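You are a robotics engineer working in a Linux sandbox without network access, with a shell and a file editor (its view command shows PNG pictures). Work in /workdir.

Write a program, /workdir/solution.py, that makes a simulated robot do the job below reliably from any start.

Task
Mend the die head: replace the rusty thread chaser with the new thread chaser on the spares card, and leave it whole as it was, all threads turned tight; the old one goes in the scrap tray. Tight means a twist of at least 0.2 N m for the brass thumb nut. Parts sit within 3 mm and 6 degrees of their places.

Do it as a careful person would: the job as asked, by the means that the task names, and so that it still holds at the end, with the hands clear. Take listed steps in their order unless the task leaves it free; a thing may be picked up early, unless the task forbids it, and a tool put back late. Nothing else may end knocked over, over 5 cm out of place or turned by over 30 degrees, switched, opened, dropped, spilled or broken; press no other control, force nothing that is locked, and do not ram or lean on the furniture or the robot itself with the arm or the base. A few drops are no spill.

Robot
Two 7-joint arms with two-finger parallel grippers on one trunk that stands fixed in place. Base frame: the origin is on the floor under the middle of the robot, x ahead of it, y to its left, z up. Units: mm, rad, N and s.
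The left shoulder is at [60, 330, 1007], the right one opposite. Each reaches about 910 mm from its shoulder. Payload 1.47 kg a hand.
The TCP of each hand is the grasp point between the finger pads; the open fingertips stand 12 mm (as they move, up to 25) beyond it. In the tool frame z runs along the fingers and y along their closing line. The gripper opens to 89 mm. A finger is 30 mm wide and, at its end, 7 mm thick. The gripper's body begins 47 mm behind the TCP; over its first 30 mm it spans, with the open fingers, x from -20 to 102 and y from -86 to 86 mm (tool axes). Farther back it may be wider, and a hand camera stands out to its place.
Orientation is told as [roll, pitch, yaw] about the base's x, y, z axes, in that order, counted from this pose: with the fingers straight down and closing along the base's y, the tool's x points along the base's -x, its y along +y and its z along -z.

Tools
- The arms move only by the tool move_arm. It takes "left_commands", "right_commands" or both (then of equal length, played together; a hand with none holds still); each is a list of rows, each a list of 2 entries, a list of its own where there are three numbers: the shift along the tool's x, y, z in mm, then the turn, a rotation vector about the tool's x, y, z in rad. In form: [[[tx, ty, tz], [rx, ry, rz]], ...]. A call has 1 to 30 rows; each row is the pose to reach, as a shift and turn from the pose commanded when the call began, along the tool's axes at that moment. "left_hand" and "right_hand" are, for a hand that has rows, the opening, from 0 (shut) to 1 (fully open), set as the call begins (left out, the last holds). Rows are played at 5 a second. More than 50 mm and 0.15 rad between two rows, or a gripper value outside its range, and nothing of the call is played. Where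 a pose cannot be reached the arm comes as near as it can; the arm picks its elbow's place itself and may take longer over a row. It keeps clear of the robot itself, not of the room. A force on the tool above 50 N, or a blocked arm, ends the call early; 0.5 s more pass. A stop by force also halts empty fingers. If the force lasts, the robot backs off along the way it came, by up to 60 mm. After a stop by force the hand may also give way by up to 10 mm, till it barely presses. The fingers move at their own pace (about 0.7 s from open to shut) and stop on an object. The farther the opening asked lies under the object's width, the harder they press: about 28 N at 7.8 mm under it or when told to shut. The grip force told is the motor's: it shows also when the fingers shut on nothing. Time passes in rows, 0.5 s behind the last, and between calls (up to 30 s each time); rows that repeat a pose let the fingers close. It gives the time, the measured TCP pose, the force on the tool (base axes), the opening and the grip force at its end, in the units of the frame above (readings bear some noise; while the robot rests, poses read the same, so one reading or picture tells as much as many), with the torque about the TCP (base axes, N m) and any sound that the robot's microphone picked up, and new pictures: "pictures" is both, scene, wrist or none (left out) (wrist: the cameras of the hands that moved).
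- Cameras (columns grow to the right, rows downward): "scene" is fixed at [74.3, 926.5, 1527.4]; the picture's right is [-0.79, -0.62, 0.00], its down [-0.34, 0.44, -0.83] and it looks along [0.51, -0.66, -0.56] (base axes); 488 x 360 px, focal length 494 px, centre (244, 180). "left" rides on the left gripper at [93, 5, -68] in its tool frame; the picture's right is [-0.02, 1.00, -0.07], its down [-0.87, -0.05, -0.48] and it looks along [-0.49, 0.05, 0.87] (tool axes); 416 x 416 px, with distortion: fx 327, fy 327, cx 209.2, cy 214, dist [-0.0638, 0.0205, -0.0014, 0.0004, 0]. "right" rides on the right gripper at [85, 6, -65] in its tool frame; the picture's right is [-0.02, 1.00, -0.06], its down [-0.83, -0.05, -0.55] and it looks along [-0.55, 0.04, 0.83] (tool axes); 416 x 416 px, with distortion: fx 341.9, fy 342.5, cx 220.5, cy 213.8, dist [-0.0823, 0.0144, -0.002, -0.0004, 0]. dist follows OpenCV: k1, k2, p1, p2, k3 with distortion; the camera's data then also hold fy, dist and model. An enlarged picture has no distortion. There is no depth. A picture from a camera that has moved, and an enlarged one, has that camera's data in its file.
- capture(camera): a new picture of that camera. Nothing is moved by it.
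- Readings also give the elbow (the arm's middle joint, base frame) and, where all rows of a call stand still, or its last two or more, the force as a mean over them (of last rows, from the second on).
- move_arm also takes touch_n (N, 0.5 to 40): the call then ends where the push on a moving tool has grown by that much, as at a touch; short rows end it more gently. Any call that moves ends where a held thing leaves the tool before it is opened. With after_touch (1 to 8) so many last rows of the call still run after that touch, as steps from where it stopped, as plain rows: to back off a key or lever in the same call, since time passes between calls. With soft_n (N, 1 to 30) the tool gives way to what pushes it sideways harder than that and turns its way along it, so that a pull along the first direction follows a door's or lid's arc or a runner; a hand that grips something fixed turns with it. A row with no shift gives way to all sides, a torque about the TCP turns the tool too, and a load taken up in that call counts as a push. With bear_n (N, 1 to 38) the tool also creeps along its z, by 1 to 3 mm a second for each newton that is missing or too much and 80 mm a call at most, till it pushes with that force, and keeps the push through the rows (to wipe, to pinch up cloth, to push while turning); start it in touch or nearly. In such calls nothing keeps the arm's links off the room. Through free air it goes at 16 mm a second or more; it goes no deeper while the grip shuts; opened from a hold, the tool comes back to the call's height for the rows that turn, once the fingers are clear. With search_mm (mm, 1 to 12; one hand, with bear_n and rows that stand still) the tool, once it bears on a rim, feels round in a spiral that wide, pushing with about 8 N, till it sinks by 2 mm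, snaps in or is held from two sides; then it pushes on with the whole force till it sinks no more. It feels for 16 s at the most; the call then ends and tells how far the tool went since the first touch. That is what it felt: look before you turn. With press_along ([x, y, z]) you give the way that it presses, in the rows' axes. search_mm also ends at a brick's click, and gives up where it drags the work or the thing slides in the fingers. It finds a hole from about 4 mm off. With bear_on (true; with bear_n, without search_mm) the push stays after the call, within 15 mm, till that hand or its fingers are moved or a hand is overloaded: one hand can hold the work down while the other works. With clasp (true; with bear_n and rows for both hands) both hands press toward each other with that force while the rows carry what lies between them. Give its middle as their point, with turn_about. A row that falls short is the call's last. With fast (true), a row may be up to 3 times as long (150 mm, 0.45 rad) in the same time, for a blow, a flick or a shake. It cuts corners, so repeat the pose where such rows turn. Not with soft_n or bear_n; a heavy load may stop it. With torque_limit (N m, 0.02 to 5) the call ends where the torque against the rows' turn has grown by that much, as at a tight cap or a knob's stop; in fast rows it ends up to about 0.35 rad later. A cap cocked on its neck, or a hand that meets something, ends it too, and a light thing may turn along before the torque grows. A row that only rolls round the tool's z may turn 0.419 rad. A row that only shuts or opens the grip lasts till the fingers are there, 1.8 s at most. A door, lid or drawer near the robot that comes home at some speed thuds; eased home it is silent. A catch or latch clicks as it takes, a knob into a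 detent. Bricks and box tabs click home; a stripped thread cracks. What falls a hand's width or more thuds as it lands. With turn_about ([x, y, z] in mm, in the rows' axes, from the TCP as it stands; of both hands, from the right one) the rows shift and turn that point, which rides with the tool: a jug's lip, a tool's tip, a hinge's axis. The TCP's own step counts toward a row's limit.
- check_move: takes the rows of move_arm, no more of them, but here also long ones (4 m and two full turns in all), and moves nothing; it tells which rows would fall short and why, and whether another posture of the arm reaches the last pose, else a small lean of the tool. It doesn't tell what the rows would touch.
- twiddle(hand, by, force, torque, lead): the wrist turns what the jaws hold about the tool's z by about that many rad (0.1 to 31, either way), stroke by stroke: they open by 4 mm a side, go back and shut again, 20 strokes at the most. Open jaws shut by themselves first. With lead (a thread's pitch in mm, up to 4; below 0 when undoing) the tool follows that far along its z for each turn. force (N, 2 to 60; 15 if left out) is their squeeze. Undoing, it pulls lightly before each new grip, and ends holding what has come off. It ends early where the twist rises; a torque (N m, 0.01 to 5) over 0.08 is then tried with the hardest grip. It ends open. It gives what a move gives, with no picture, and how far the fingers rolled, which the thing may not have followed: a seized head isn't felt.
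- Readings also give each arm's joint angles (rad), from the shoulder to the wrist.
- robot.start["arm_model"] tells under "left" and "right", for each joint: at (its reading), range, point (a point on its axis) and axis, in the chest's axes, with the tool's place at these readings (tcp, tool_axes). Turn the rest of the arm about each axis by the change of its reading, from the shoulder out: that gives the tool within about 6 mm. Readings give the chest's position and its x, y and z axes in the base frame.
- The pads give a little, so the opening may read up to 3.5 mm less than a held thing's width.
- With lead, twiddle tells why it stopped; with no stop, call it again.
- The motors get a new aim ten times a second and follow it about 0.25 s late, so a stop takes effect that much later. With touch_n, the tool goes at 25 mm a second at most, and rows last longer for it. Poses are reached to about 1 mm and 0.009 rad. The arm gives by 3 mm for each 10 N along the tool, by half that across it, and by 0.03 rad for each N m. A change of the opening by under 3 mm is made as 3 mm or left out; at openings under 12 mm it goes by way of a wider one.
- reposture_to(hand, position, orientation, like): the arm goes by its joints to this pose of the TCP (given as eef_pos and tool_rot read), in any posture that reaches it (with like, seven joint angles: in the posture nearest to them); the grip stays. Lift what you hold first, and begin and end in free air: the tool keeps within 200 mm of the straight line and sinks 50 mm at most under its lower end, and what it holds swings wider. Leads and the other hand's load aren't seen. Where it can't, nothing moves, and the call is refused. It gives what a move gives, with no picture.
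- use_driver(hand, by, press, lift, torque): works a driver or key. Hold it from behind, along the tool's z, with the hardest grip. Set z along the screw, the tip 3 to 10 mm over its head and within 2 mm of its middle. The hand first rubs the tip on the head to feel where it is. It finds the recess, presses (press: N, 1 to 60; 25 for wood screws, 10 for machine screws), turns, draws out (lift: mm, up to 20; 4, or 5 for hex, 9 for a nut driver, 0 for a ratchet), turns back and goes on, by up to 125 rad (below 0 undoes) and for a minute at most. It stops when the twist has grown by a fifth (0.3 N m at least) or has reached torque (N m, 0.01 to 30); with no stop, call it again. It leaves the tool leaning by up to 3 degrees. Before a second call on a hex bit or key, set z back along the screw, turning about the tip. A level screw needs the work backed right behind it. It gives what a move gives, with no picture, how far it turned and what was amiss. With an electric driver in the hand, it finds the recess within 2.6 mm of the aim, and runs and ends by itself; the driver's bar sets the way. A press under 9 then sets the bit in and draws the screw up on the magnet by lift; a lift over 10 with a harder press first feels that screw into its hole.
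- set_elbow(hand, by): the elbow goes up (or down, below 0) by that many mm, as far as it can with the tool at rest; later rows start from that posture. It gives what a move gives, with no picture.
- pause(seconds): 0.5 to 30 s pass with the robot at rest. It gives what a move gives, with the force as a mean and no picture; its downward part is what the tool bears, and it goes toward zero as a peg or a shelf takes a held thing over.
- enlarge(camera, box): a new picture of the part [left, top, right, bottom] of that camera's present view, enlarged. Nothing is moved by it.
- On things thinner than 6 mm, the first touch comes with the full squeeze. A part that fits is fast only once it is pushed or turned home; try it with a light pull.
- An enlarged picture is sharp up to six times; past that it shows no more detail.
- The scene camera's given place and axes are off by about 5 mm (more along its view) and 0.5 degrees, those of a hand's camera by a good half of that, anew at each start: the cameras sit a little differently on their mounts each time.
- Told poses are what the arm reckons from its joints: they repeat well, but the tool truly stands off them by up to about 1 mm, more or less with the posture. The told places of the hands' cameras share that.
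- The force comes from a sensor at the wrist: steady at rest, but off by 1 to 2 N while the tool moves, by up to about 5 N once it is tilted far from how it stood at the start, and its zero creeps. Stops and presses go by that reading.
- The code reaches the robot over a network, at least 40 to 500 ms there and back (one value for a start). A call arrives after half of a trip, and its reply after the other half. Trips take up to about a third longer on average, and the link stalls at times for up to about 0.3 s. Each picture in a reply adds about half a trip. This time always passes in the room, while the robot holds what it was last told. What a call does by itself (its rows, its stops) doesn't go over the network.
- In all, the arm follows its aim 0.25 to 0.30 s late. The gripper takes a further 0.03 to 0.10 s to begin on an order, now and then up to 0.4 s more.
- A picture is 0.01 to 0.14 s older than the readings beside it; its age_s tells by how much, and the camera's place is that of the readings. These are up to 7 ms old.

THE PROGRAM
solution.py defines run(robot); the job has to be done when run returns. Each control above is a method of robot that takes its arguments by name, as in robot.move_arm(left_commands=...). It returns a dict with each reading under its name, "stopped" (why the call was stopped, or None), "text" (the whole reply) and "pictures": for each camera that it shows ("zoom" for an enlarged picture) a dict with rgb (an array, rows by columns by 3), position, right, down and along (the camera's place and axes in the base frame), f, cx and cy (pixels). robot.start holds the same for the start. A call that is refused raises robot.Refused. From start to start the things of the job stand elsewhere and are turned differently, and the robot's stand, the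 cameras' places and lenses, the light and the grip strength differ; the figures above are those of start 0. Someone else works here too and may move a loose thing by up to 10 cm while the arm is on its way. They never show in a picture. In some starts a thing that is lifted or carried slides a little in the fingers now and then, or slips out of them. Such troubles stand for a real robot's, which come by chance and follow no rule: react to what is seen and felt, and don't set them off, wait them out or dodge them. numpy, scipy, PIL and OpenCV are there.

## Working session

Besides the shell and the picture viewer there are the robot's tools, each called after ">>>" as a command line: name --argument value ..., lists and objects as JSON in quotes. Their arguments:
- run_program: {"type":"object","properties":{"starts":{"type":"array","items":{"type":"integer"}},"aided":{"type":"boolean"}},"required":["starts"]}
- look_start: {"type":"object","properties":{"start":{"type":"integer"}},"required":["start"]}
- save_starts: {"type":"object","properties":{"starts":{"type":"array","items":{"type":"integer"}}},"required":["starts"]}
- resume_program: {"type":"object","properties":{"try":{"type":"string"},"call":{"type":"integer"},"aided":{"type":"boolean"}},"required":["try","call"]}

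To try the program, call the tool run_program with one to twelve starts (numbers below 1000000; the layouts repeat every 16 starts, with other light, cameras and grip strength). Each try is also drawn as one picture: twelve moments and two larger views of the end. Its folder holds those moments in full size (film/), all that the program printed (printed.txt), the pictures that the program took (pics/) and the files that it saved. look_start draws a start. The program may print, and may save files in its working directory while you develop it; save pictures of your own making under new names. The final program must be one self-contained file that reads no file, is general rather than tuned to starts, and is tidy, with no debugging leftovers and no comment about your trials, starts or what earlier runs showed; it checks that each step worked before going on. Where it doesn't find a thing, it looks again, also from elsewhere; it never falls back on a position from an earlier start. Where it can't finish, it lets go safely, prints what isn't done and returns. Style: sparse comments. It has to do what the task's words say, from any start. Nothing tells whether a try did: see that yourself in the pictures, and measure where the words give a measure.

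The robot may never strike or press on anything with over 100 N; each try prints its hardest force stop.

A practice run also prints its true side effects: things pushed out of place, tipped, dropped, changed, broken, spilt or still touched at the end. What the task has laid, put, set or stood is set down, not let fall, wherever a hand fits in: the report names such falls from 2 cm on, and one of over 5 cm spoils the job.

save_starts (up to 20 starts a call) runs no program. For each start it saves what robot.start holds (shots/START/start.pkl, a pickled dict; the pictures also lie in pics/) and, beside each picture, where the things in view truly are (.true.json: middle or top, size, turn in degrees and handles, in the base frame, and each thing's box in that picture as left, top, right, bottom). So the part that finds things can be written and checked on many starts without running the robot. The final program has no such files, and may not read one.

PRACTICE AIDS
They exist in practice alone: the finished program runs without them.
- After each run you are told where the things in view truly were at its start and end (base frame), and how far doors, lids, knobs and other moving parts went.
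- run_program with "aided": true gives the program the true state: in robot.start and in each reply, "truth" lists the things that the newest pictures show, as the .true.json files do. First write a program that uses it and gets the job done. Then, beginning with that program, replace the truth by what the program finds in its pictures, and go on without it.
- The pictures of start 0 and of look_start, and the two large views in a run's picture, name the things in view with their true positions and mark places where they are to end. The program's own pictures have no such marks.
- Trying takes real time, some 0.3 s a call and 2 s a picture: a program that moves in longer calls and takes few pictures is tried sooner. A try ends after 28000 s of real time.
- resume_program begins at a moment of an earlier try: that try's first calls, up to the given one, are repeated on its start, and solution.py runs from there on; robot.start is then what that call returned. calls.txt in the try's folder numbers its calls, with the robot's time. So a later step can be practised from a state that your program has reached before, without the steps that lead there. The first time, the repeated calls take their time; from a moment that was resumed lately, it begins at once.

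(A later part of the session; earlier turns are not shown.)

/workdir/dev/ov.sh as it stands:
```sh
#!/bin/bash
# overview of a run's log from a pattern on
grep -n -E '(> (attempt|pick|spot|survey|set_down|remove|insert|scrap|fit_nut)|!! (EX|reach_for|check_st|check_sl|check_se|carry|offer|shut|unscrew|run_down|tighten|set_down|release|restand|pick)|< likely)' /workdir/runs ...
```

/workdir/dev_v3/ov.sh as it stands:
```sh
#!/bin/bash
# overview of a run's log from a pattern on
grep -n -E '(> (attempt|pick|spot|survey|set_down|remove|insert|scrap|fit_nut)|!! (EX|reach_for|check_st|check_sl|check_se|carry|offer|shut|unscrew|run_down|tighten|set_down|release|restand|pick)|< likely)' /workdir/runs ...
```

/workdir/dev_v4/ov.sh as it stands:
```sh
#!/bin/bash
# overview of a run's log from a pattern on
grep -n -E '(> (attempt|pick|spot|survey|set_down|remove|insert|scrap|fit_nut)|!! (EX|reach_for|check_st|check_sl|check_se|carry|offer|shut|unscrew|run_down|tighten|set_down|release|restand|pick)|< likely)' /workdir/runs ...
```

```bash
cd /workdir/dev && cat p1_arm.py && cat debug.py && cat build.sh
```

```text
"""Mends the die head: nuts and cover off, rusty chaser out, new chaser in, cover and nuts on."""
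from copy import copy
from functools import cached_property, partial
from itertools import chain, islice, product, starmap
from typing import NamedTuple

import cv2
import numpy as np
from scipy import ndimage
from scipy.spatial.transform import Rotation

UP = np.array([0.0, 0.0, 1.0])
FINGERS_DOWN = np.diag([-1.0, 1.0, -1.0])
STILL = [[[0, 0, 0], [0, 0, 0]]]
FULL_OPENING = 88.9
USUAL_BENCH_HEIGHT = 740.0  # only aims the first look
TRAVEL_HEIGHT = 132.0
LEANS = (0, 0.12, -0.12, 0.25, -0.25, 0.4, -0.4, -0.6)
YAWS = np.arange(12) * np.pi / 6
TIGHT = 0.2
SQUEEZE = 2.2  # how far under a carried part's width the jaws are set
MOUNT_DOUBT = np.array([2.5, 2.5, 3.5, 0.005, 0.005, 0.005])


class Trouble(Exception):
    """A step did not work."""


class Missing(Trouble):
    """A thing was looked for everywhere in vain."""


# ---------------------------------------------------------------- geometry

def pose(position=(0, 0, 0), rotation=np.eye(3)):
    T = np.eye(4)
    T[:3, :3], T[:3, 3] = rotation, position
    return T


def turn(x=0.0, y=0.0, z=0.0):
    return cv2.Rodrigues(np.array([x, y, z], float))[0]


def upright(x, y, z, yaw=0.0):
    return pose((x, y, z), turn(z=yaw))


def pivot(point, rotation):
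    return pose(point - rotation @ point, rotation)


def shifted(T, by):
    return pose(T[:3, 3] + by, T[:3, :3])


def apply(T, points):
    return np.asarray(points, float) @ T[:3, :3].T + T[:3, 3]


def inverse(T):
    return pose(-T[:3, :3].T @ T[:3, 3], T[:3, :3].T)


def heading(T):
    return np.arctan2(T[1, 0], T[0, 0])


def tilt_of(T):
    return np.arccos(np.clip(T[2, 2], -1, 1))


def swing_between(a, b):
    """The shortest turn from one direction to another, as a rotation vector."""
    axis = np.cross(a, b)
    return axis / max(length(axis), 1e-9) * np.arctan2(length(axis), np.dot(a, b))


def rotvec(R):
    return Rotation.from_matrix(R).as_rotvec()


def length(v):
    return np.linalg.norm(v, axis=-1)


def apart(A, B, way, angle):
    """How much two poses differ, as a multiple of this way or this angle."""
    off = inverse(A) @ B
    return max(length(off[:3, 3]) / way, length(rotvec(off[:3, :3])) / angle)


def hand_axes(yaw, lean=0.0):
    """Fingers down, leaning about the closing line toward the camera's side."""
    return turn(z=yaw) @ turn(y=-lean) @ FINGERS_DOWN


def wiggle(T):
    """A path of two small level circles about a pose, with a slight twist to and fro."""
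    return [pose(T[:3, 3] + turn(z=angle) @ [1.2, 0, 0], turn(z=0.02 * np.sin(2.5 * angle)) @ T[:3, :3])
            for angle in np.linspace(0, 4 * np.pi, 24)] + [T, T]


def camera_pose(picture):
    return pose(picture["position"], np.transpose([picture[axis] for axis in ("right", "down", "along")]))


def tip_reach(opening):
    """How far the fingertips stand beyond the TCP."""
    return np.sqrt(55.0 ** 2 - (opening / 2 - 9.0) ** 2) - 30.0


# ---------------------------------------------------------------- arms

class Arm:
    REST_POSTURE = np.array([-1.95, 0.85, 2.25, 2.32, -0.65, 1.46, -2.27])

    def __init__(self, robot, side):
        self.robot, self.side = robot, side
        self.sign = 1 if side == "left" else -1
        self.shoulder = np.array([60.0, 330.0 * self.sign, 1007.0])
        self.rest = pose((410, 340 * self.sign, 1000), hand_axes(0.3 * self.sign))
        self.reply = robot.start
        self.aim = self.pose
        self.lens = robot.start["pictures"][side]
        self.bracket = inverse(self.pose) @ camera_pose(self.lens)
        self.mount = np.zeros(6)

    def reading(self, name):
        return np.array(self.reply[f"{self.side}_{name}"], float)

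    @property
    def pose(self):
        R = Rotation.from_euler("xyz", self.reading("tool_rot")).as_matrix()
        return pose(self.reading("eef_pos"), R @ FINGERS_DOWN)

    @property
    def opening(self):
        return float(self.reading("width"))

    @property
    def is_gripping(self):
        return self.opening > 4 and self.reading("grip_force") > 4

    @property
    def at_rest(self):
        return apart(self.aim, self.rest, 10, 0.1) < 1

    def split(self, T):
        """The tool's tilt and its yaw, counted so that the wrist never has to pass its stop."""
        tilt = swing_between(-UP, T[:3, 2])
        yaw = heading(turn(*tilt).T @ T[:3, :3] @ FINGERS_DOWN)
        return tilt, self.sign * ((self.sign * yaw + 1.25) % (2 * np.pi) - 1.25)

    def spare_reach(self, T, rolled=True):
        """Millimetres of arm left at this pose; below zero it is out of reach."""
        hub = T[:3, 3] - 247 * T[:3, 2]
        home = T[:3, :3].T @ (self.shoulder - hub)
        roll = (self.sign * np.arctan2(home[1], home[0]) + 0.2) % (2 * np.pi) - 0.2
        if roll > 4.6 and rolled:
            return -100.0
        link = self.sign * max(roll, 0.15)
        wrist = hub + T[:3, :3] @ [76 * np.cos(link), 76 * np.sin(link), 0]
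        return 641 - length(wrist - self.shoulder)

    def line(self, start, end, step=40.0):
        (tilt0, yaw0), (tilt1, yaw1) = self.split(start), self.split(end)
        shift = end[:3, 3] - start[:3, 3]
        swing = np.hypot(length(tilt1 - tilt0), yaw1 - yaw0)
        count = int(np.ceil(max(length(shift) / step, swing / 0.12, 1)))
        steps = zip(*(np.linspace(a, b, count + 1)[1:] for a, b in ((0, shift), (tilt0, tilt1), (yaw0, yaw1))))
        return [pose(start[:3, 3] + way, turn(*tilt) @ hand_axes(yaw)) for way, tilt, yaw in steps]

    def play(self, rows, opening=None, **options):
        """One call of move_arm; gives the reason if it ended early."""
        options[self.side + "_commands"] = rows
        if opening is not None:
            options[self.side + "_hand"] = float(np.clip(opening / FULL_OPENING, 0, 1))
        self.reply = self.robot.move_arm(**options)
        self.aim = self.aim @ pose(rows[-1][0], turn(*rows[-1][1]))
        if self.reply["stopped"] or "bear_n" in options or apart(self.aim, self.pose, 6, 0.04) > 1:
            self.aim = self.pose
        return self.reply["stopped"]

    def follow(self, path, opening=None, **options):
        for first in range(0, len(path), 30):
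            steps = [inverse(self.aim) @ T for T in path[first:first + 30]]
            stop = self.play([[T[:3, 3].tolist(), rotvec(T[:3, :3]).tolist()] for T in steps], opening, **options)
            if stop:
                return stop
        return None

    def go(self, T, step=40.0, opening=None, **options):
        return self.follow(self.line(self.aim, T, step) + [T], opening, **options)

    def shift(self, by, step=40.0, **options):
        return self.go(shifted(self.aim, by), step, **options)

    def grip(self, opening):
        self.play(STILL, opening)

    def settle(self, T, tolerance=0.4):
        """Goes to a pose close by and takes out what error remains; a tool that bears on something is eased off it."""
        unloaded = self.reading("force")[2]
        stop = self.follow(self.line(self.aim, T, 3.5) + [T] * 3, touch_n=5)
        for _ in range(3):
            bearing, error = self.reading("force")[2] > unloaded + 2, inverse(self.pose) @ T
            if stop or apart(self.pose, T, 1, 0.02) < tolerance and not bearing:
                break
            aim = self.aim @ pose(0.6 * error[:3, 3], turn(*0.6 * rotvec(error[:3, :3])))
            if bearing:
                aim = T = shifted(T, UP * (self.pose[2, 3] + 0.8 - T[2, 3]))
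            stop = self.follow([aim] * 3, touch_n=5)
        if not stop:
            self.aim = T
        return stop

    def touch_down(self, expected, beyond=4.0):
        """Sinks until the tool meets something, gently over the last part of the expected way."""
        fast = max(expected - 4, 0)
        depths = np.r_[np.linspace(0, fast, int(fast / 5) + 2)[1:], np.arange(fast + 1, expected + beyond + 1)]
        return self.follow([shifted(self.aim, -depth * UP) for depth in depths], touch_n=3.5)

    def lift_elbow(self):
        """Keeps the elbow from sagging inward."""
        joints = self.reading("joint angles")
        if joints[1] > 0 and joints[2] < -0.5:
            self.reply = self.robot.set_elbow(hand=self.side, by=200)

    def unwind(self):
        """Goes to the rest pose, in a posture that leaves all joints room for the work over the bench."""
        if abs(self.reading("joint angles") - self.REST_POSTURE).max() > 0.25:
            try:
                self.reply = self.robot.reposture_to(hand=self.side, position=self.rest[:3, 3].tolist(),
                                                     orientation=[0, 0, 0.3 * self.sign],
                                                     like=self.REST_POSTURE.tolist())
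                self.aim = self.pose
            except self.robot.Refused:
                self.go(self.rest)


# ================= development logging =================
import pickle as _pk, time as _t, traceback as _tb
_log = open("log.txt", "w"); _depth = [0]; _views = []; _job = [None]
np.set_printoptions(precision=2, suppress=True, linewidth=220)
def _say(*a): print("  " * _depth[0], *a, file=_log, flush=True)
def _s(x):
    if isinstance(x, Thing): return x.name + ("" if x.pose is None else f"@{_s(x.pose)}")
    if isinstance(x, Arm): return x.side
    if isinstance(x, Grasp): return f"G{_s(x.tool)}w{x.width:.1f}h{x.hold:.1f}"
    if isinstance(x, View): return f"v{x.n}"
    if isinstance(x, np.ndarray) and x.shape == (4, 4):
        return f"[{x[0,3]:.1f} {x[1,3]:.1f} {x[2,3]:.1f} y{np.degrees(heading(x if x[2,2]>0 else -x)):.1f} t{np.degrees(tilt_of(x)):.1f}]"
    if isinstance(x, (list, tuple)): return "(" + ",".join(_s(i) for i in x[:5]) + ")" if len(x) < 7 else f"({len(x)})"
    if isinstance(x, dict): return _s(list(x))
    if isinstance(x, (float, np.floating)): return f"{x:.2f}"
    return "" if callable(x) else str(x)[:60]
def _wrap(cls, name):
    f = getattr(cls, name)
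    def g(self, *a, **k):
        _say(">", name, *map(_s, a)); _depth[0] += 1; t0 = _t.process_time()
        try: r = f(self, *a, **k)
        except Exception as e:
            _say("!!", name, repr(e)[:200]); raise
        finally: _depth[0] -= 1
        if r is not None or _t.process_time() - t0 > 2: _say("<", name, _s(r), f"cpu {_t.process_time()-t0:.1f}")
        return r
    setattr(cls, name, g)
for _c in (Mover, Handler, Repair):
    for _n, _f in list(vars(_c).items()):
        if type(_f).__name__ == "function" and _n not in "__init__ above behind skim way_out picks risk can_right plan face mend strain move look rolls travel check_hold shut_on regrip is_free".split(): _wrap(_c, _n)
for _n in "discover recognise likely_places track_head".split(): _wrap(Scene, _n)
_play = Arm.play
def _p(self, rows, opening=None, **o):
    r = _play(self, rows, opening, **o)
    _say(f"{self.reply['time_s']:.0f}", self.side[0], len(rows), _s(self.pose), "e", (self.pose - self.aim)[:3, 3].round(1), "F", self.reading("force"), "M", self.reading("moment")[2], "w", self.opening, self.reading("grip_force"), "j", self.reading("joint angles")[:3].round(1), o or "", (r or "")[11:75], "SHORT" * ("out of reach" in self.reply["text"]),
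         *[f"{k}={str(v)[:80]}" for k, v in self.reply.items() if "sound" in k or "hear" in k])
    if "out of reach" in self.reply["text"] or "search_mm" in o: _say([l for l in self.reply["text"].split("\n") if not l.startswith(("left_", "right_", "chest", "time"))], self.reading("joint angles"))
    return r
Arm.play = _p
_look = Mover.look
def _l(self, *a, **k):
    v = _look(self, *a, **k); v.n = len(_views); _job[0] = self
    sc = self.scene
    _views.append(dict(rgb=cv2.imencode(".png", v.rgb.astype(np.uint8))[1], told=v.told, f=v.f, centre=v.centre, side=v.arm.side, bracket=v.arm.bracket, mount=v.arm.mount, w=v.arm.opening, bench=v.bench[0, 0],
                       poses=[t.pose for t in [sc.body] + sc.parts], flat=[t and (t.name, t.size, t.corners, t.pose) for t in (sc.tray, sc.card, sc.leaflet)], colours=[t.colour for t in sc.parts], scale=sc.body.scale, held=sc.parts.index(self.held) if self.held else None, in_hand=getattr(self, "in_hand", None)))
    _say("look", v.n); return v
Mover.look = _l
_support = support
def support(thing, views, screens=()):
    r = _support(thing, views, screens); _say("support", _s(thing), f"s{thing.scale:.3f}", _s(views), f"{r:.2f}"); return r
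_run = run
def run(robot):
    try: _run(robot)
    except Exception: print(_tb.format_exc()[-1500:])
    _pk.dump(_views, open("views.pkl", "wb"))
    j = _job[0]
    if j and j.scene.bare is not None: cv2.imwrite("bare.png", j.scene.bare[::-1, ::-1].astype(np.uint8) * 255)
    _say("cpu", _t.process_time())
#!/bin/bash
cd /workdir; cat dev/p[0-9]_*.py > solution.py; [ "$1" = final ] || cat dev/debug.py >> solution.py; [ "$1" = drops ] && cat dev/drops.py >> solution.py; python3 -m py_compile solution.py && wc -l solution.py
```

```bash
cd /workdir/dev && cat p4_scene.py
```

```text
# ---------------------------------------------------------------- the bench and what is on it

def doubt(xy, z, yaw=0.0, tilt=0.0, scale=0.0):
    return np.array([xy, xy, z, tilt, tilt, yaw, scale])


def peaks(values, grid, apart):
    """The places of the highest values, no two of them closer than `apart`."""
    values = np.array(values, float)
    while np.isfinite(values.max()):
        spot = grid.points[np.unravel_index(values.argmax(), values.shape)]
        values[length(grid.points - spot) < apart] = -np.inf
        yield spot


class Scene:
    """What is known of the bench and of the things on it."""

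    def __init__(self):
        self.body, self.cover, self.nuts = make_body(), make_cover(), [make_nut(), make_nut()]
        self.chasers = [make_chaser("thread chaser") for _ in range(4)]
        self.spare = make_chaser("new thread chaser")
        self.parts = [self.cover, *self.nuts, *self.chasers, self.spare]
        self.mounted = self.parts[:-1]
        self.rusty = self.tray = self.card = self.leaflet = self.inland = None
        self.grid = Grid((700, 0), (250, 560), 2)
        self.bare = np.zeros(self.grid.points.shape[:2], bool)

    @property
    def ground(self):
        return USUAL_BENCH_HEIGHT if self.body.pose is None else self.body.position[2]

    def bench_points(self):
        """Points that lie on the bare bench top, or mostly so while it is not yet mapped."""
        if self.bare.any():
            return level(self.grid.points[::3, ::3][self.bare[::3, ::3]], self.ground)
        return Grid((640, 0 if self.body.pose is None else self.body.position[1]), (85, 250), 6).at(self.ground)

    def others(self, *left_out):
        """The things whose places are known, but for these and their twins."""
        things = (self.body, *self.parts, self.tray, self.card, self.leaflet)
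        things = [thing for thing in things if thing and thing.pose is not None]
        return [thing for thing in things if not any(other and other.solids is thing.solids for other in left_out)]

    def nominal_seat(self, part):
        if part is self.cover:
            return pose((0, 0, COVER_SEAT))
        if part in self.nuts:
            return upright(0, 0, NUT_SEAT, np.pi * self.nuts.index(part)) @ pose((STUD_OFFSET, 0, 0))
        bearing = np.pi / 4 + np.pi / 2 * self.chasers.index(part)
        return upright(0, 0, POCKET_FLOOR, bearing) @ pose((POCKET_OFFSET, 0, 0))

    def seat(self, part):
        seat = self.nominal_seat(part)
        return pose(self.body.world(seat[:3, 3]), self.body.axes @ seat[:3, :3])

    def is_seated(self, part, raised=0.0):
        if part not in (self.cover, *self.nuts, *self.chasers):
            return False
        off = inverse(self.seat(part)) @ part.pose
        turned = tilt_of(off) if part in self.nuts else length(rotvec(off[:3, :3]))
        return length(off[:2, 3]) < 2.5 and -2.5 < off[2, 3] < 1.8 + raised and turned < 0.1

    def note(self, part):
        """Counts the part as mounted if it was seen in its seat or, for a nut, anywhere on its stud."""
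        self.mounted = [other for other in self.mounted if other is not part]
        if self.is_seated(part, raised=9 if part in self.nuts else 0):
            self.mounted.append(part)

    def is_aside(self, part):
        """Whether the part stands upright on the bench, clear of the die head."""
        standing = tilt_of(part.pose) < 0.2 and part.heights.min() < self.ground + 8
        return standing and self.body.gap(part.world(part.corners)).min() > 0

    def is_scrapped(self, part):
        return bool(self.tray) and np.all(abs(self.tray.local(part.middle)) < self.tray.size / [2, 2, 1] - [8, 8, 2])

    def head(self):
        """The die head with what shows of the mounted parts, as one thing."""
        solids, marks = list(self.body.solids), list(self.body.marks)
        for part in self.mounted:
            if part not in self.chasers or self.cover not in self.mounted:
                seat = self.nominal_seat(part)
                solids += [solid.moved(seat) for solid in part.solids]
                marks += [apply(seat, mark) for mark in part.marks]
        head = Thing("die head", solids, marks, self.body.pose)
        head.scale = self.body.scale
        return head

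    def set_head(self, head):
        self.body.pose = head.pose
        for thing in [self.body, *self.parts]:
            thing.scale = head.scale
        for part in self.mounted:
            part.pose = self.seat(part)

    def move_head(self, place):
        for part in self.mounted:
            part.pose = place @ inverse(self.body.pose) @ part.pose
        self.body.pose = place

    def clearance(self, T, opening, *left_out):
        """The least gap between the hand at T and the bench or the things on it."""
        points, back = apply(T, hand_points(opening)), inverse(T)
        gaps = [points[:, 2].min() - self.ground]
        for thing in self.others(*left_out):
            if thing.heights.max() > self.ground + gaps[0] - 15:
                near = points[length(points - thing.middle) < length(thing.size) / 2 + 15]
                rims = apply(back @ thing.pose, thing.rims * thing.scale)[:, None]
                gaps += [thing.gap(near).min()] if len(near) else []
                gaps += [np.maximum(PALM_BOXES[:, 0] - rims, rims - PALM_BOXES[:, 1]).max(-1).min()]
        return min(gaps)

    def relief(self, *left_out):
        """For each cell of the map, the height of the tallest thing on or close by it."""
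        relief = np.full(self.bare.shape, self.ground + 6)
        things = self.others(self.leaflet, *left_out)
        solids = [thing.world(solid.corners) for thing in things for solid in thing.solids]
        for corners in sorted(solids, key=lambda corners: corners[:, 2].max()):
            relief[self.grid.hull(corners)] = max(corners[:, 2].max(), self.ground + 6)
        return ndimage.maximum_filter(relief, 9)

    def room(self, part):
        """For each cell of the map, how far the nearest other thing or edge is."""
        room = self.grid.depth(self.bare)
        for thing in self.others(part, self.leaflet):
            distance = self.grid.depth(~self.grid.hull(thing.world(thing.corners)))
            room = np.minimum(room, distance - (18 if thing is self.spare else 5))
        return room

    def free_spots(self, part, margin=18):
        """Bare places for the part, the best first: with this margin all round, close by and away from the edges."""
        room, points = self.room(part), self.grid.points
        if part is not self.cover and self.cover in self.mounted:
            for spot in self.free_spots(self.cover)[:1]:
                room = np.where(length(points - spot[:2]) < COVER_RADIUS + part.radius + 22, 0, room)
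        way = length(points - part.position[:2]) + length(points - self.body.position[:2])
        merit = np.minimum(room, part.radius + margin) + 0.4 * np.minimum(self.inland, 80) - 0.045 * way
        merit -= 0.08 * np.maximum(points[..., 0] - 630, 0)
        merit[(room < part.radius * part.scale - 3) | (length(points - self.body.position[:2]) > 330)] = -np.inf
        return [np.r_[spot, self.ground] for spot in islice(peaks(merit, self.grid, 35), 7)]

    # ---- what the pictures tell

    def find_head(self, views):
        grid, known = Grid((680, 0), (200, 380), 2), self.body.pose is not None
        blue = disc_mean(colour_map(views, "blue", grid, self.ground + 55), grid, 44)
        spots, half = islice(peaks(blue, grid, 60), 5), 30
        rises, yaws = np.arange(-36, 37, 3), np.arange(0, np.pi, 0.08)
        if known:
            spots, half = [self.body.position], 120
            rises, yaws = [0], heading(self.body.pose) + np.arange(-0.72, 0.73, 0.08)
        heads = []
        for spot in spots:
            head = self.head()
            places = Grid(spot, half, 2).stacked(self.ground + head.centre[2] * head.scale + np.array(rises))
            for _, head in sightings(head, views, [turn(z=yaw) for yaw in yaws], places, cell=2)[:1]:
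                for reach in (6, 3):
                    fit(views, {head: doubt(8, 0.3, 0.1) if known else doubt(8, 12, 0.1, scale=0.04)}, reach=reach)
                heads.append((support(head, views), head))
            if heads and heads[-1][0] > 0.7:
                break
        proof, head = max(heads, key=lambda item: item[0], default=(0, None))
        if proof > 0.45:
            self.move_head(head.pose) if known else self.set_head(head)
        return proof > 0.45

    def track_head(self, views, pocket=None):
        """Corrects the die head's place; the rim of an empty pocket counts most."""
        body, screens = self.body.at(self.body.pose), self.others(self.body, self.leaflet)
        if pocket is not None:
            rim = apply(pocket, body.scale * loop(POCKET, BODY_TOP - POCKET_FLOOR))
            body.marks = body.marks + [body.local(rim)] * 3
        for reach in (4, 1.2):
            fit(views, {body: doubt(3, 0.7, 0.05)}, screens, reach)
        found = support(body, views, screens) > 0.5
        if found:
            self.move_head(body.pose)
        return found

    def map_bench(self, views, anew=False):
        if anew:
            self.bare, self.leaflet = np.zeros_like(self.bare), None
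        bare = blend(views, [view.bare for view in views], self.grid.at(self.ground)) > 0.6
        patches, _ = ndimage.label(ndimage.binary_opening(bare, iterations=2))
        near = patches[np.all(abs(self.grid.points - self.body.position[:2]) < [55, 150], -1)]
        self.bare |= (patches > 0) & (np.bincount(near, minlength=patches.max() + 1)[patches] > 150)
        self.leaflet = self.leaflet or self.find_leaflet()
        self.inland = self.grid.depth(self.grid.hull(np.r_[self.grid.points[self.bare], [self.body.position[:2]]]))
        if self.leaflet:
            self.inland = np.minimum(self.inland, 1.5 * self.leaflet.gap(self.grid.at(self.ground)))
        self.tray = self.find_flat(views, "red", TRAY_HEIGHT, 65, make_tray, margin=1.5)
        self.card = self.find_flat(views, "tan", CARD_THICKNESS, 40, make_card)

    def find_leaflet(self):
        """The longest straight border of the bare bench behind the die head is the leaflet's foot."""
        along, best = np.arange(-400, 400, 2.0), (40, None)
        for angle, distance in product(np.radians(np.arange(-25, 25.1, 0.7)), np.arange(56, 300, 2.0)):
            foot = upright(*self.body.position, angle) @ pose((distance, 0, 0))
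            line = foot[:3, 3] + np.outer(along, foot[:3, 1])
            before, behind = (self.bare[self.grid.index(line + x * foot[:3, 0])] for x in (-3, 4))
            if np.sum(before & ~behind) > best[0]:
                best = np.sum(before & ~behind), (foot, before, behind)
        if not best[1]:
            return None
        foot, before, behind = best[1]
        runs, _ = ndimage.label(ndimage.binary_closing(~behind, iterations=4))
        span = along[runs == np.bincount(runs[before & (runs > 0)]).argmax()]
        board = Prism(rectangle(-1, 200, span[0] - 4, span[-1] + 4), -20, 320)
        return Thing("leaflet", [board], place=foot @ pose(rotation=turn(y=0.55)))

    def find_flat(self, views, colour, height, least, make, margin=0.0):
        """The oblong thing of this height that makes the largest patch of this colour, if it is at least so wide."""
        maps = [colour_map(views, colour, self.grid, self.ground + z) for z in (1, height)]
        masks = [ndimage.binary_closing(shares > 0.55, iterations=3) for shares in maps]
        region = np.all([ndimage.binary_fill_holes(mask) for mask in masks], 0)
        patches, count = ndimage.label(ndimage.binary_opening(region & (self.inland > 0), iterations=5))
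        if not count:
            return None
        cells = self.grid.points[patches == np.bincount(patches[patches > 0]).argmax()]
        centre, (x, y), angle = cv2.minAreaRect(np.float32(cells))
        place = upright(*centre, self.ground, np.radians(angle))
        return make(x / 2 + margin, y / 2 + margin, place) if min(x, y) > least else None

    def search(self, part, views, rotations, places):
        return sightings(part, views, rotations, places, self.others(part, self.leaflet), part.colour, self.ground)

    def blotches(self, part, views):
        """For each cell of the map, how much it looks like an unknown, lone thing of the part's size."""
        known = self.others(part, self.leaflet)
        odd = [ndimage.binary_closing(~view.bare, iterations=2) * view.beside(known) for view in views]
        odd = blend(views, odd, self.grid.at(self.ground + 9))
        around = disc_mean(odd, self.grid, part.radius + 22, part.radius + 10)
        return disc_mean(odd, self.grid, 0.5 * part.radius) - 1.5 * around

    def likely_places(self, part, views):
        """Where the part may lie, by pictures from high up; every other place is chosen by its edges alone."""
        yaws = np.arange(24) * np.pi / 12
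        poses = (part.around(np.zeros(3), turn(z=yaw) @ stance) for stance in part.stances for yaw in yaws)
        rotations, scores = [twin.axes for twin in distinct(poses, 1, 0.1)], {}
        blotches = self.blotches(part, views) * (self.inland > 0)
        patches = [Grid(spot, 18, 1.4) for spot in islice(peaks(blotches, self.grid, 30), 7)]
        tiles = Grid((690, self.body.position[1]), (160, 360), 80).points.reshape(-1, 2)
        patches += [Grid(tile, 40, 1.4) for tile in tiles]
        for patch in patches:
            places = patch.stacked(self.ground + np.arange(6, 19, 2.5))
            places = places[self.inland[self.grid.index(places)] > 0]
            if len(places) > 500:
                scores.update((twin, score) for score, twin in self.search(part, views, rotations, places)[:1])

        def ranking(weight):
            return sorted(scores, key=lambda twin: -scores[twin] - weight * blotches[self.grid.index(twin.middle)])

        def best(count):
            return list(islice(distinct(chain(*zip(ranking(1), ranking(0))), 30), count))

        for twin in best(14):
            proof, _ = self.likeliest([twin], views, 0.0)
            scores[twin] += max(proof, 0.8 * support(twin, views, self.others(part, self.leaflet)))
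        return [twin.middle for twin in best(6)]

    def can_lie(self, part):
        """Whether the part is above the bench, and what lies under the head's top is in a hollow or outside."""
        points = self.body.local(part.world(part.corners))
        across, along = np.sort(abs(points[points[:, 2] < BODY_TOP - 4] @ turn(z=np.pi / 4))[:, :2]).T
        radius = np.hypot(along, across)
        overlaps = np.c_[abs(along - POCKET_OFFSET), across] - POCKET.max(0), radius - BORE_RADIUS, BODY_RADIUS - radius
        return any(np.all(overlap < 2.5) for overlap in overlaps) and part.heights.min() > self.ground - 3.5

    def proof(self, part, views):
        """How well the pictures bear the part out; zero if it cannot lie so, barely shows, or has another colour."""
        core, shown = part.world(0.7 * part.rims + 0.3 * part.centre), []
        for view in views:
            coloured, seen = view.read(np.float32(view.looks(part.colour)), core)
            shown.append(coloured[seen & ~np.any([thing.hides(core, view.eye) for thing in self.others(part)], 0)])
        if sum(len(points) > 0.45 * len(core) for points in shown) < min(2, len(views) - 1) or not any(map(len, shown)):
            return 0.0
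        if np.concatenate(shown).mean() < 0.25 or not self.can_lie(part):
            return 0.0
        return support(part, views, self.others(part, self.leaflet))

    def likeliest(self, twins, views, tilt):
        """Fits each guess of a part to the pictures; gives the best, as (proof, twin)."""
        for twin in twins:
            for reach in (4, 2) if tilt else (2.5,):
                fit(views, {twin: doubt(4, 4, 0.15, tilt)}, self.others(twin, self.leaflet), reach)
        return max(((self.proof(twin, views), twin) for twin in twins), key=lambda item: item[0], default=(0.0, None))

    def recognise(self, part, guess, views, tilt=0.1):
        """Fixes the part's pose from a guess that may be wrong by one of its likenesses."""
        twins = [guess] + [part.at(guess.pose @ likeness) for likeness in part.likenesses]
        proof, twin = self.likeliest(twins, views, tilt)
        if proof < 0.62:
            return False
        if part is self.cover and twin.axes[:, 0] @ part.axes[:, 0] < 0:
            twin = twin.around(twin.middle, twin.axes @ turn(z=np.pi))
        if length(twin.askew) * part.radius < 2:
            _, twin = self.likeliest([twin.around(twin.middle, turn(*twin.askew) @ twin.axes)], views, 0.0)
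        part.pose = twin.pose
        return True

    def discover(self, part, views, near):
        """Finds the part in close pictures of a place, however it lies there."""
        rotations, relief, guesses = list(tumbled(part)), self.relief(part), []

        def scan(centre, half, heights, rotations):
            places = Grid(centre, half, 1.5).stacked(heights[heights > self.ground + 4])
            places = places[places[:, 2] < np.maximum(relief[self.grid.index(places)] + part.radius, places[0, 2] + 1)]
            return [twin for _, twin in self.search(part, views, rotations, places)]

        for rough in islice(distinct(scan(near, 45, self.ground + np.arange(5.5, 85, 1.8), rotations[::5]), 20), 3):
            found = scan(rough.middle, 13, rough.middle[2] + np.arange(-15, 16, 1.5), rotations)
            resting = (twin for twin in found if length(twin.askew) < 0.14)
            twins = dict.fromkeys([*islice(distinct(resting, 5, 0.3), 4), *islice(distinct(found, 5, 0.4), 7)])
            guesses.append(self.likeliest(twins, views, 0.2))
            if guesses[-1][0] > 0.72:
                break
        proof, twin = max(guesses, key=lambda guess: guess[0], default=(0, None))
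        return proof > 0.4 and self.recognise(part, twin, views)

    def track(self, part, views):
        """Corrects the part's place by a few millimetres, if the newest picture shows it there."""
        twin = part.at(part.pose)
        for reach in (4, 1.5):
            fit(views, {twin: doubt(3, 0.4, 0.08)}, self.others(part, self.leaflet), reach)
        found = support(twin, views[-1:], self.others(part, self.leaflet)) > 0.55
        if found:
            part.pose = twin.pose
        return found
```

```bash
cd /workdir/dev && ./ov.sh 037_start143 170 | head -150; grep -n "support" p3_vision.py | head
```

```text
1: > attempt 
26: > survey
86: < likely_places ([ 802.95 -104.45  744.91],[563.1  367.34 741.97],[528.75 415.69 732.98],[ 819.37 -209.92  747.85],[592.71 429.2  751.52]) cpu 19.8
87: > spot new ch [ 802.95 -104.45  744.91] (0.00,1.10,2.20)
125: > attempt  nut@[643.0 168.9 780.4 y62.3 t0.0]
128: > remove nut@[643.0 168.9 780.4 y62.3 t0.0]
210: > set_down [632.0 234.0 729.3 y158.7 t0.0] 3.50
222: > attempt  nut@[608.5 103.2 780.0 y-117.7 t0.0]
225: > remove nut@[608.5 103.2 780.0 y-117.7 t0.0]
312: > set_down [684.0 232.0 729.3 y163.3 t0.0] 3.50
324: > attempt  cover@[625.4 136.1 774.3 y62.3 t0.0]
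327: > remove cover@[625.4 136.1 774.3 y62.3 t0.0]
332: > pick cover@[625.4 136.1 774.3 y62.3 t0.0] (left,G[0.0 0.0 31.6 y-30.0 t180.0]w37.2h6.0,[612.0 2.0 729.3 y62.3 t0.0])
357: > set_down [612.0 2.0 729.3 y62.3 t0.0]
369: > attempt 
388: > attempt  rusty ch@[617.8 162.2 753.6 y108.0 t0.0]
391: > scrap rusty ch@[617.8 162.2 753.6 y108.0 t0.0]
393: > pick rusty ch@[617.8 162.2 753.6 y108.0 t0.0] (left,G[0.0 0.0 37.6 y-0.0 t180.0]w11.0h6.0,[619.7 355.2 733.3 y18.0 t0.0])
420: > set_down [619.7 355.2 733.3 y18.0 t0.0] 7
433: > attempt  new ch@[809.6 -105.6 730.4 y-145.0 t0.0]
436: > insert new ch@[809.6 -105.6 730.4 y-145.0 t0.0]
445: > pick new ch@[809.6 -105.6 730.4 y-145.0 t0.0] (right,G[19.7 0.0 31.2 y-0.0 t135.0]w11.0h6.0,[749.7 -104.2 729.1 y-175.0 t0.0])
471: > set_down [749.7 -104.2 729.1 y-175.0 t0.0]
485: > pick new ch@[750.6 -103.3 725.4 y-175.1 t0.0] (left,G[4.3 0.0 40.1 y-0.0 t145.6]w11.0h6.0,[617.8 162.0 753.6 y107.3 t0.0])
632: > set_down [579.2 254.2 729.2 y109.5 t0.0] 3.50
661: > spot new ch@[579.5 252.7 731.0 y109.5 t0.0] [580.29 250.49 741.21] (0.00,1.10,2.20)
692: > insert new ch@[578.8 253.6 730.3 y109.8 t0.0]
694: > pick new ch@[578.8 253.6 730.3 y109.8 t0.0] (left,G[0.0 0.0 37.6 y-0.0 t180.0]w11.0h6.0,[615.0 162.8 753.4 y109.2 t0.0])
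771: > attempt  cover@[611.6 1.8 728.7 y62.8 t0.0]
774: > insert cover@[611.6 1.8 728.7 y62.8 t0.0]
776: > pick cover@[611.6 1.8 728.7 y62.8 t0.0] (left,G[0.0 0.0 31.6 y-30.0 t180.0]w37.2h6.0,[624.0 137.1 774.2 y64.2 t0.0])
870: > attempt  nut@[633.1 233.2 730.4 y157.1 t0.0]
873: > fit_nut nut@[633.1 233.2 730.4 y157.1 t0.0]
877: > pick nut@[633.1 233.2 730.4 y157.1 t0.0] (left,G[0.0 0.0 39.0 y-120.0 t180.0]w25.7h6.0,[640.2 170.6 779.6 y-172.9 t0.0])
1020: > attempt  nut@[684.9 231.8 729.8 y164.5 t0.0]
1023: > fit_nut nut@[684.9 231.8 729.8 y164.5 t0.0]
1027: > pick nut@[684.9 231.8 729.8 y164.5 t0.0] (left,G[0.0 0.0 39.0 y-150.0 t180.0]w25.7h6.0,[607.6 103.8 780.1 y164.5 t0.0])
1171: > attempt  rusty ch@[618.7 354.7 733.5 y18.8 t0.0]
1176: > spot rusty ch@[618.7 354.7 733.5 y18.8 t0.0] [616.5  353.94 743.72] (0.00,1.10,2.20)
174:def support(thing, views, screens=()):
```

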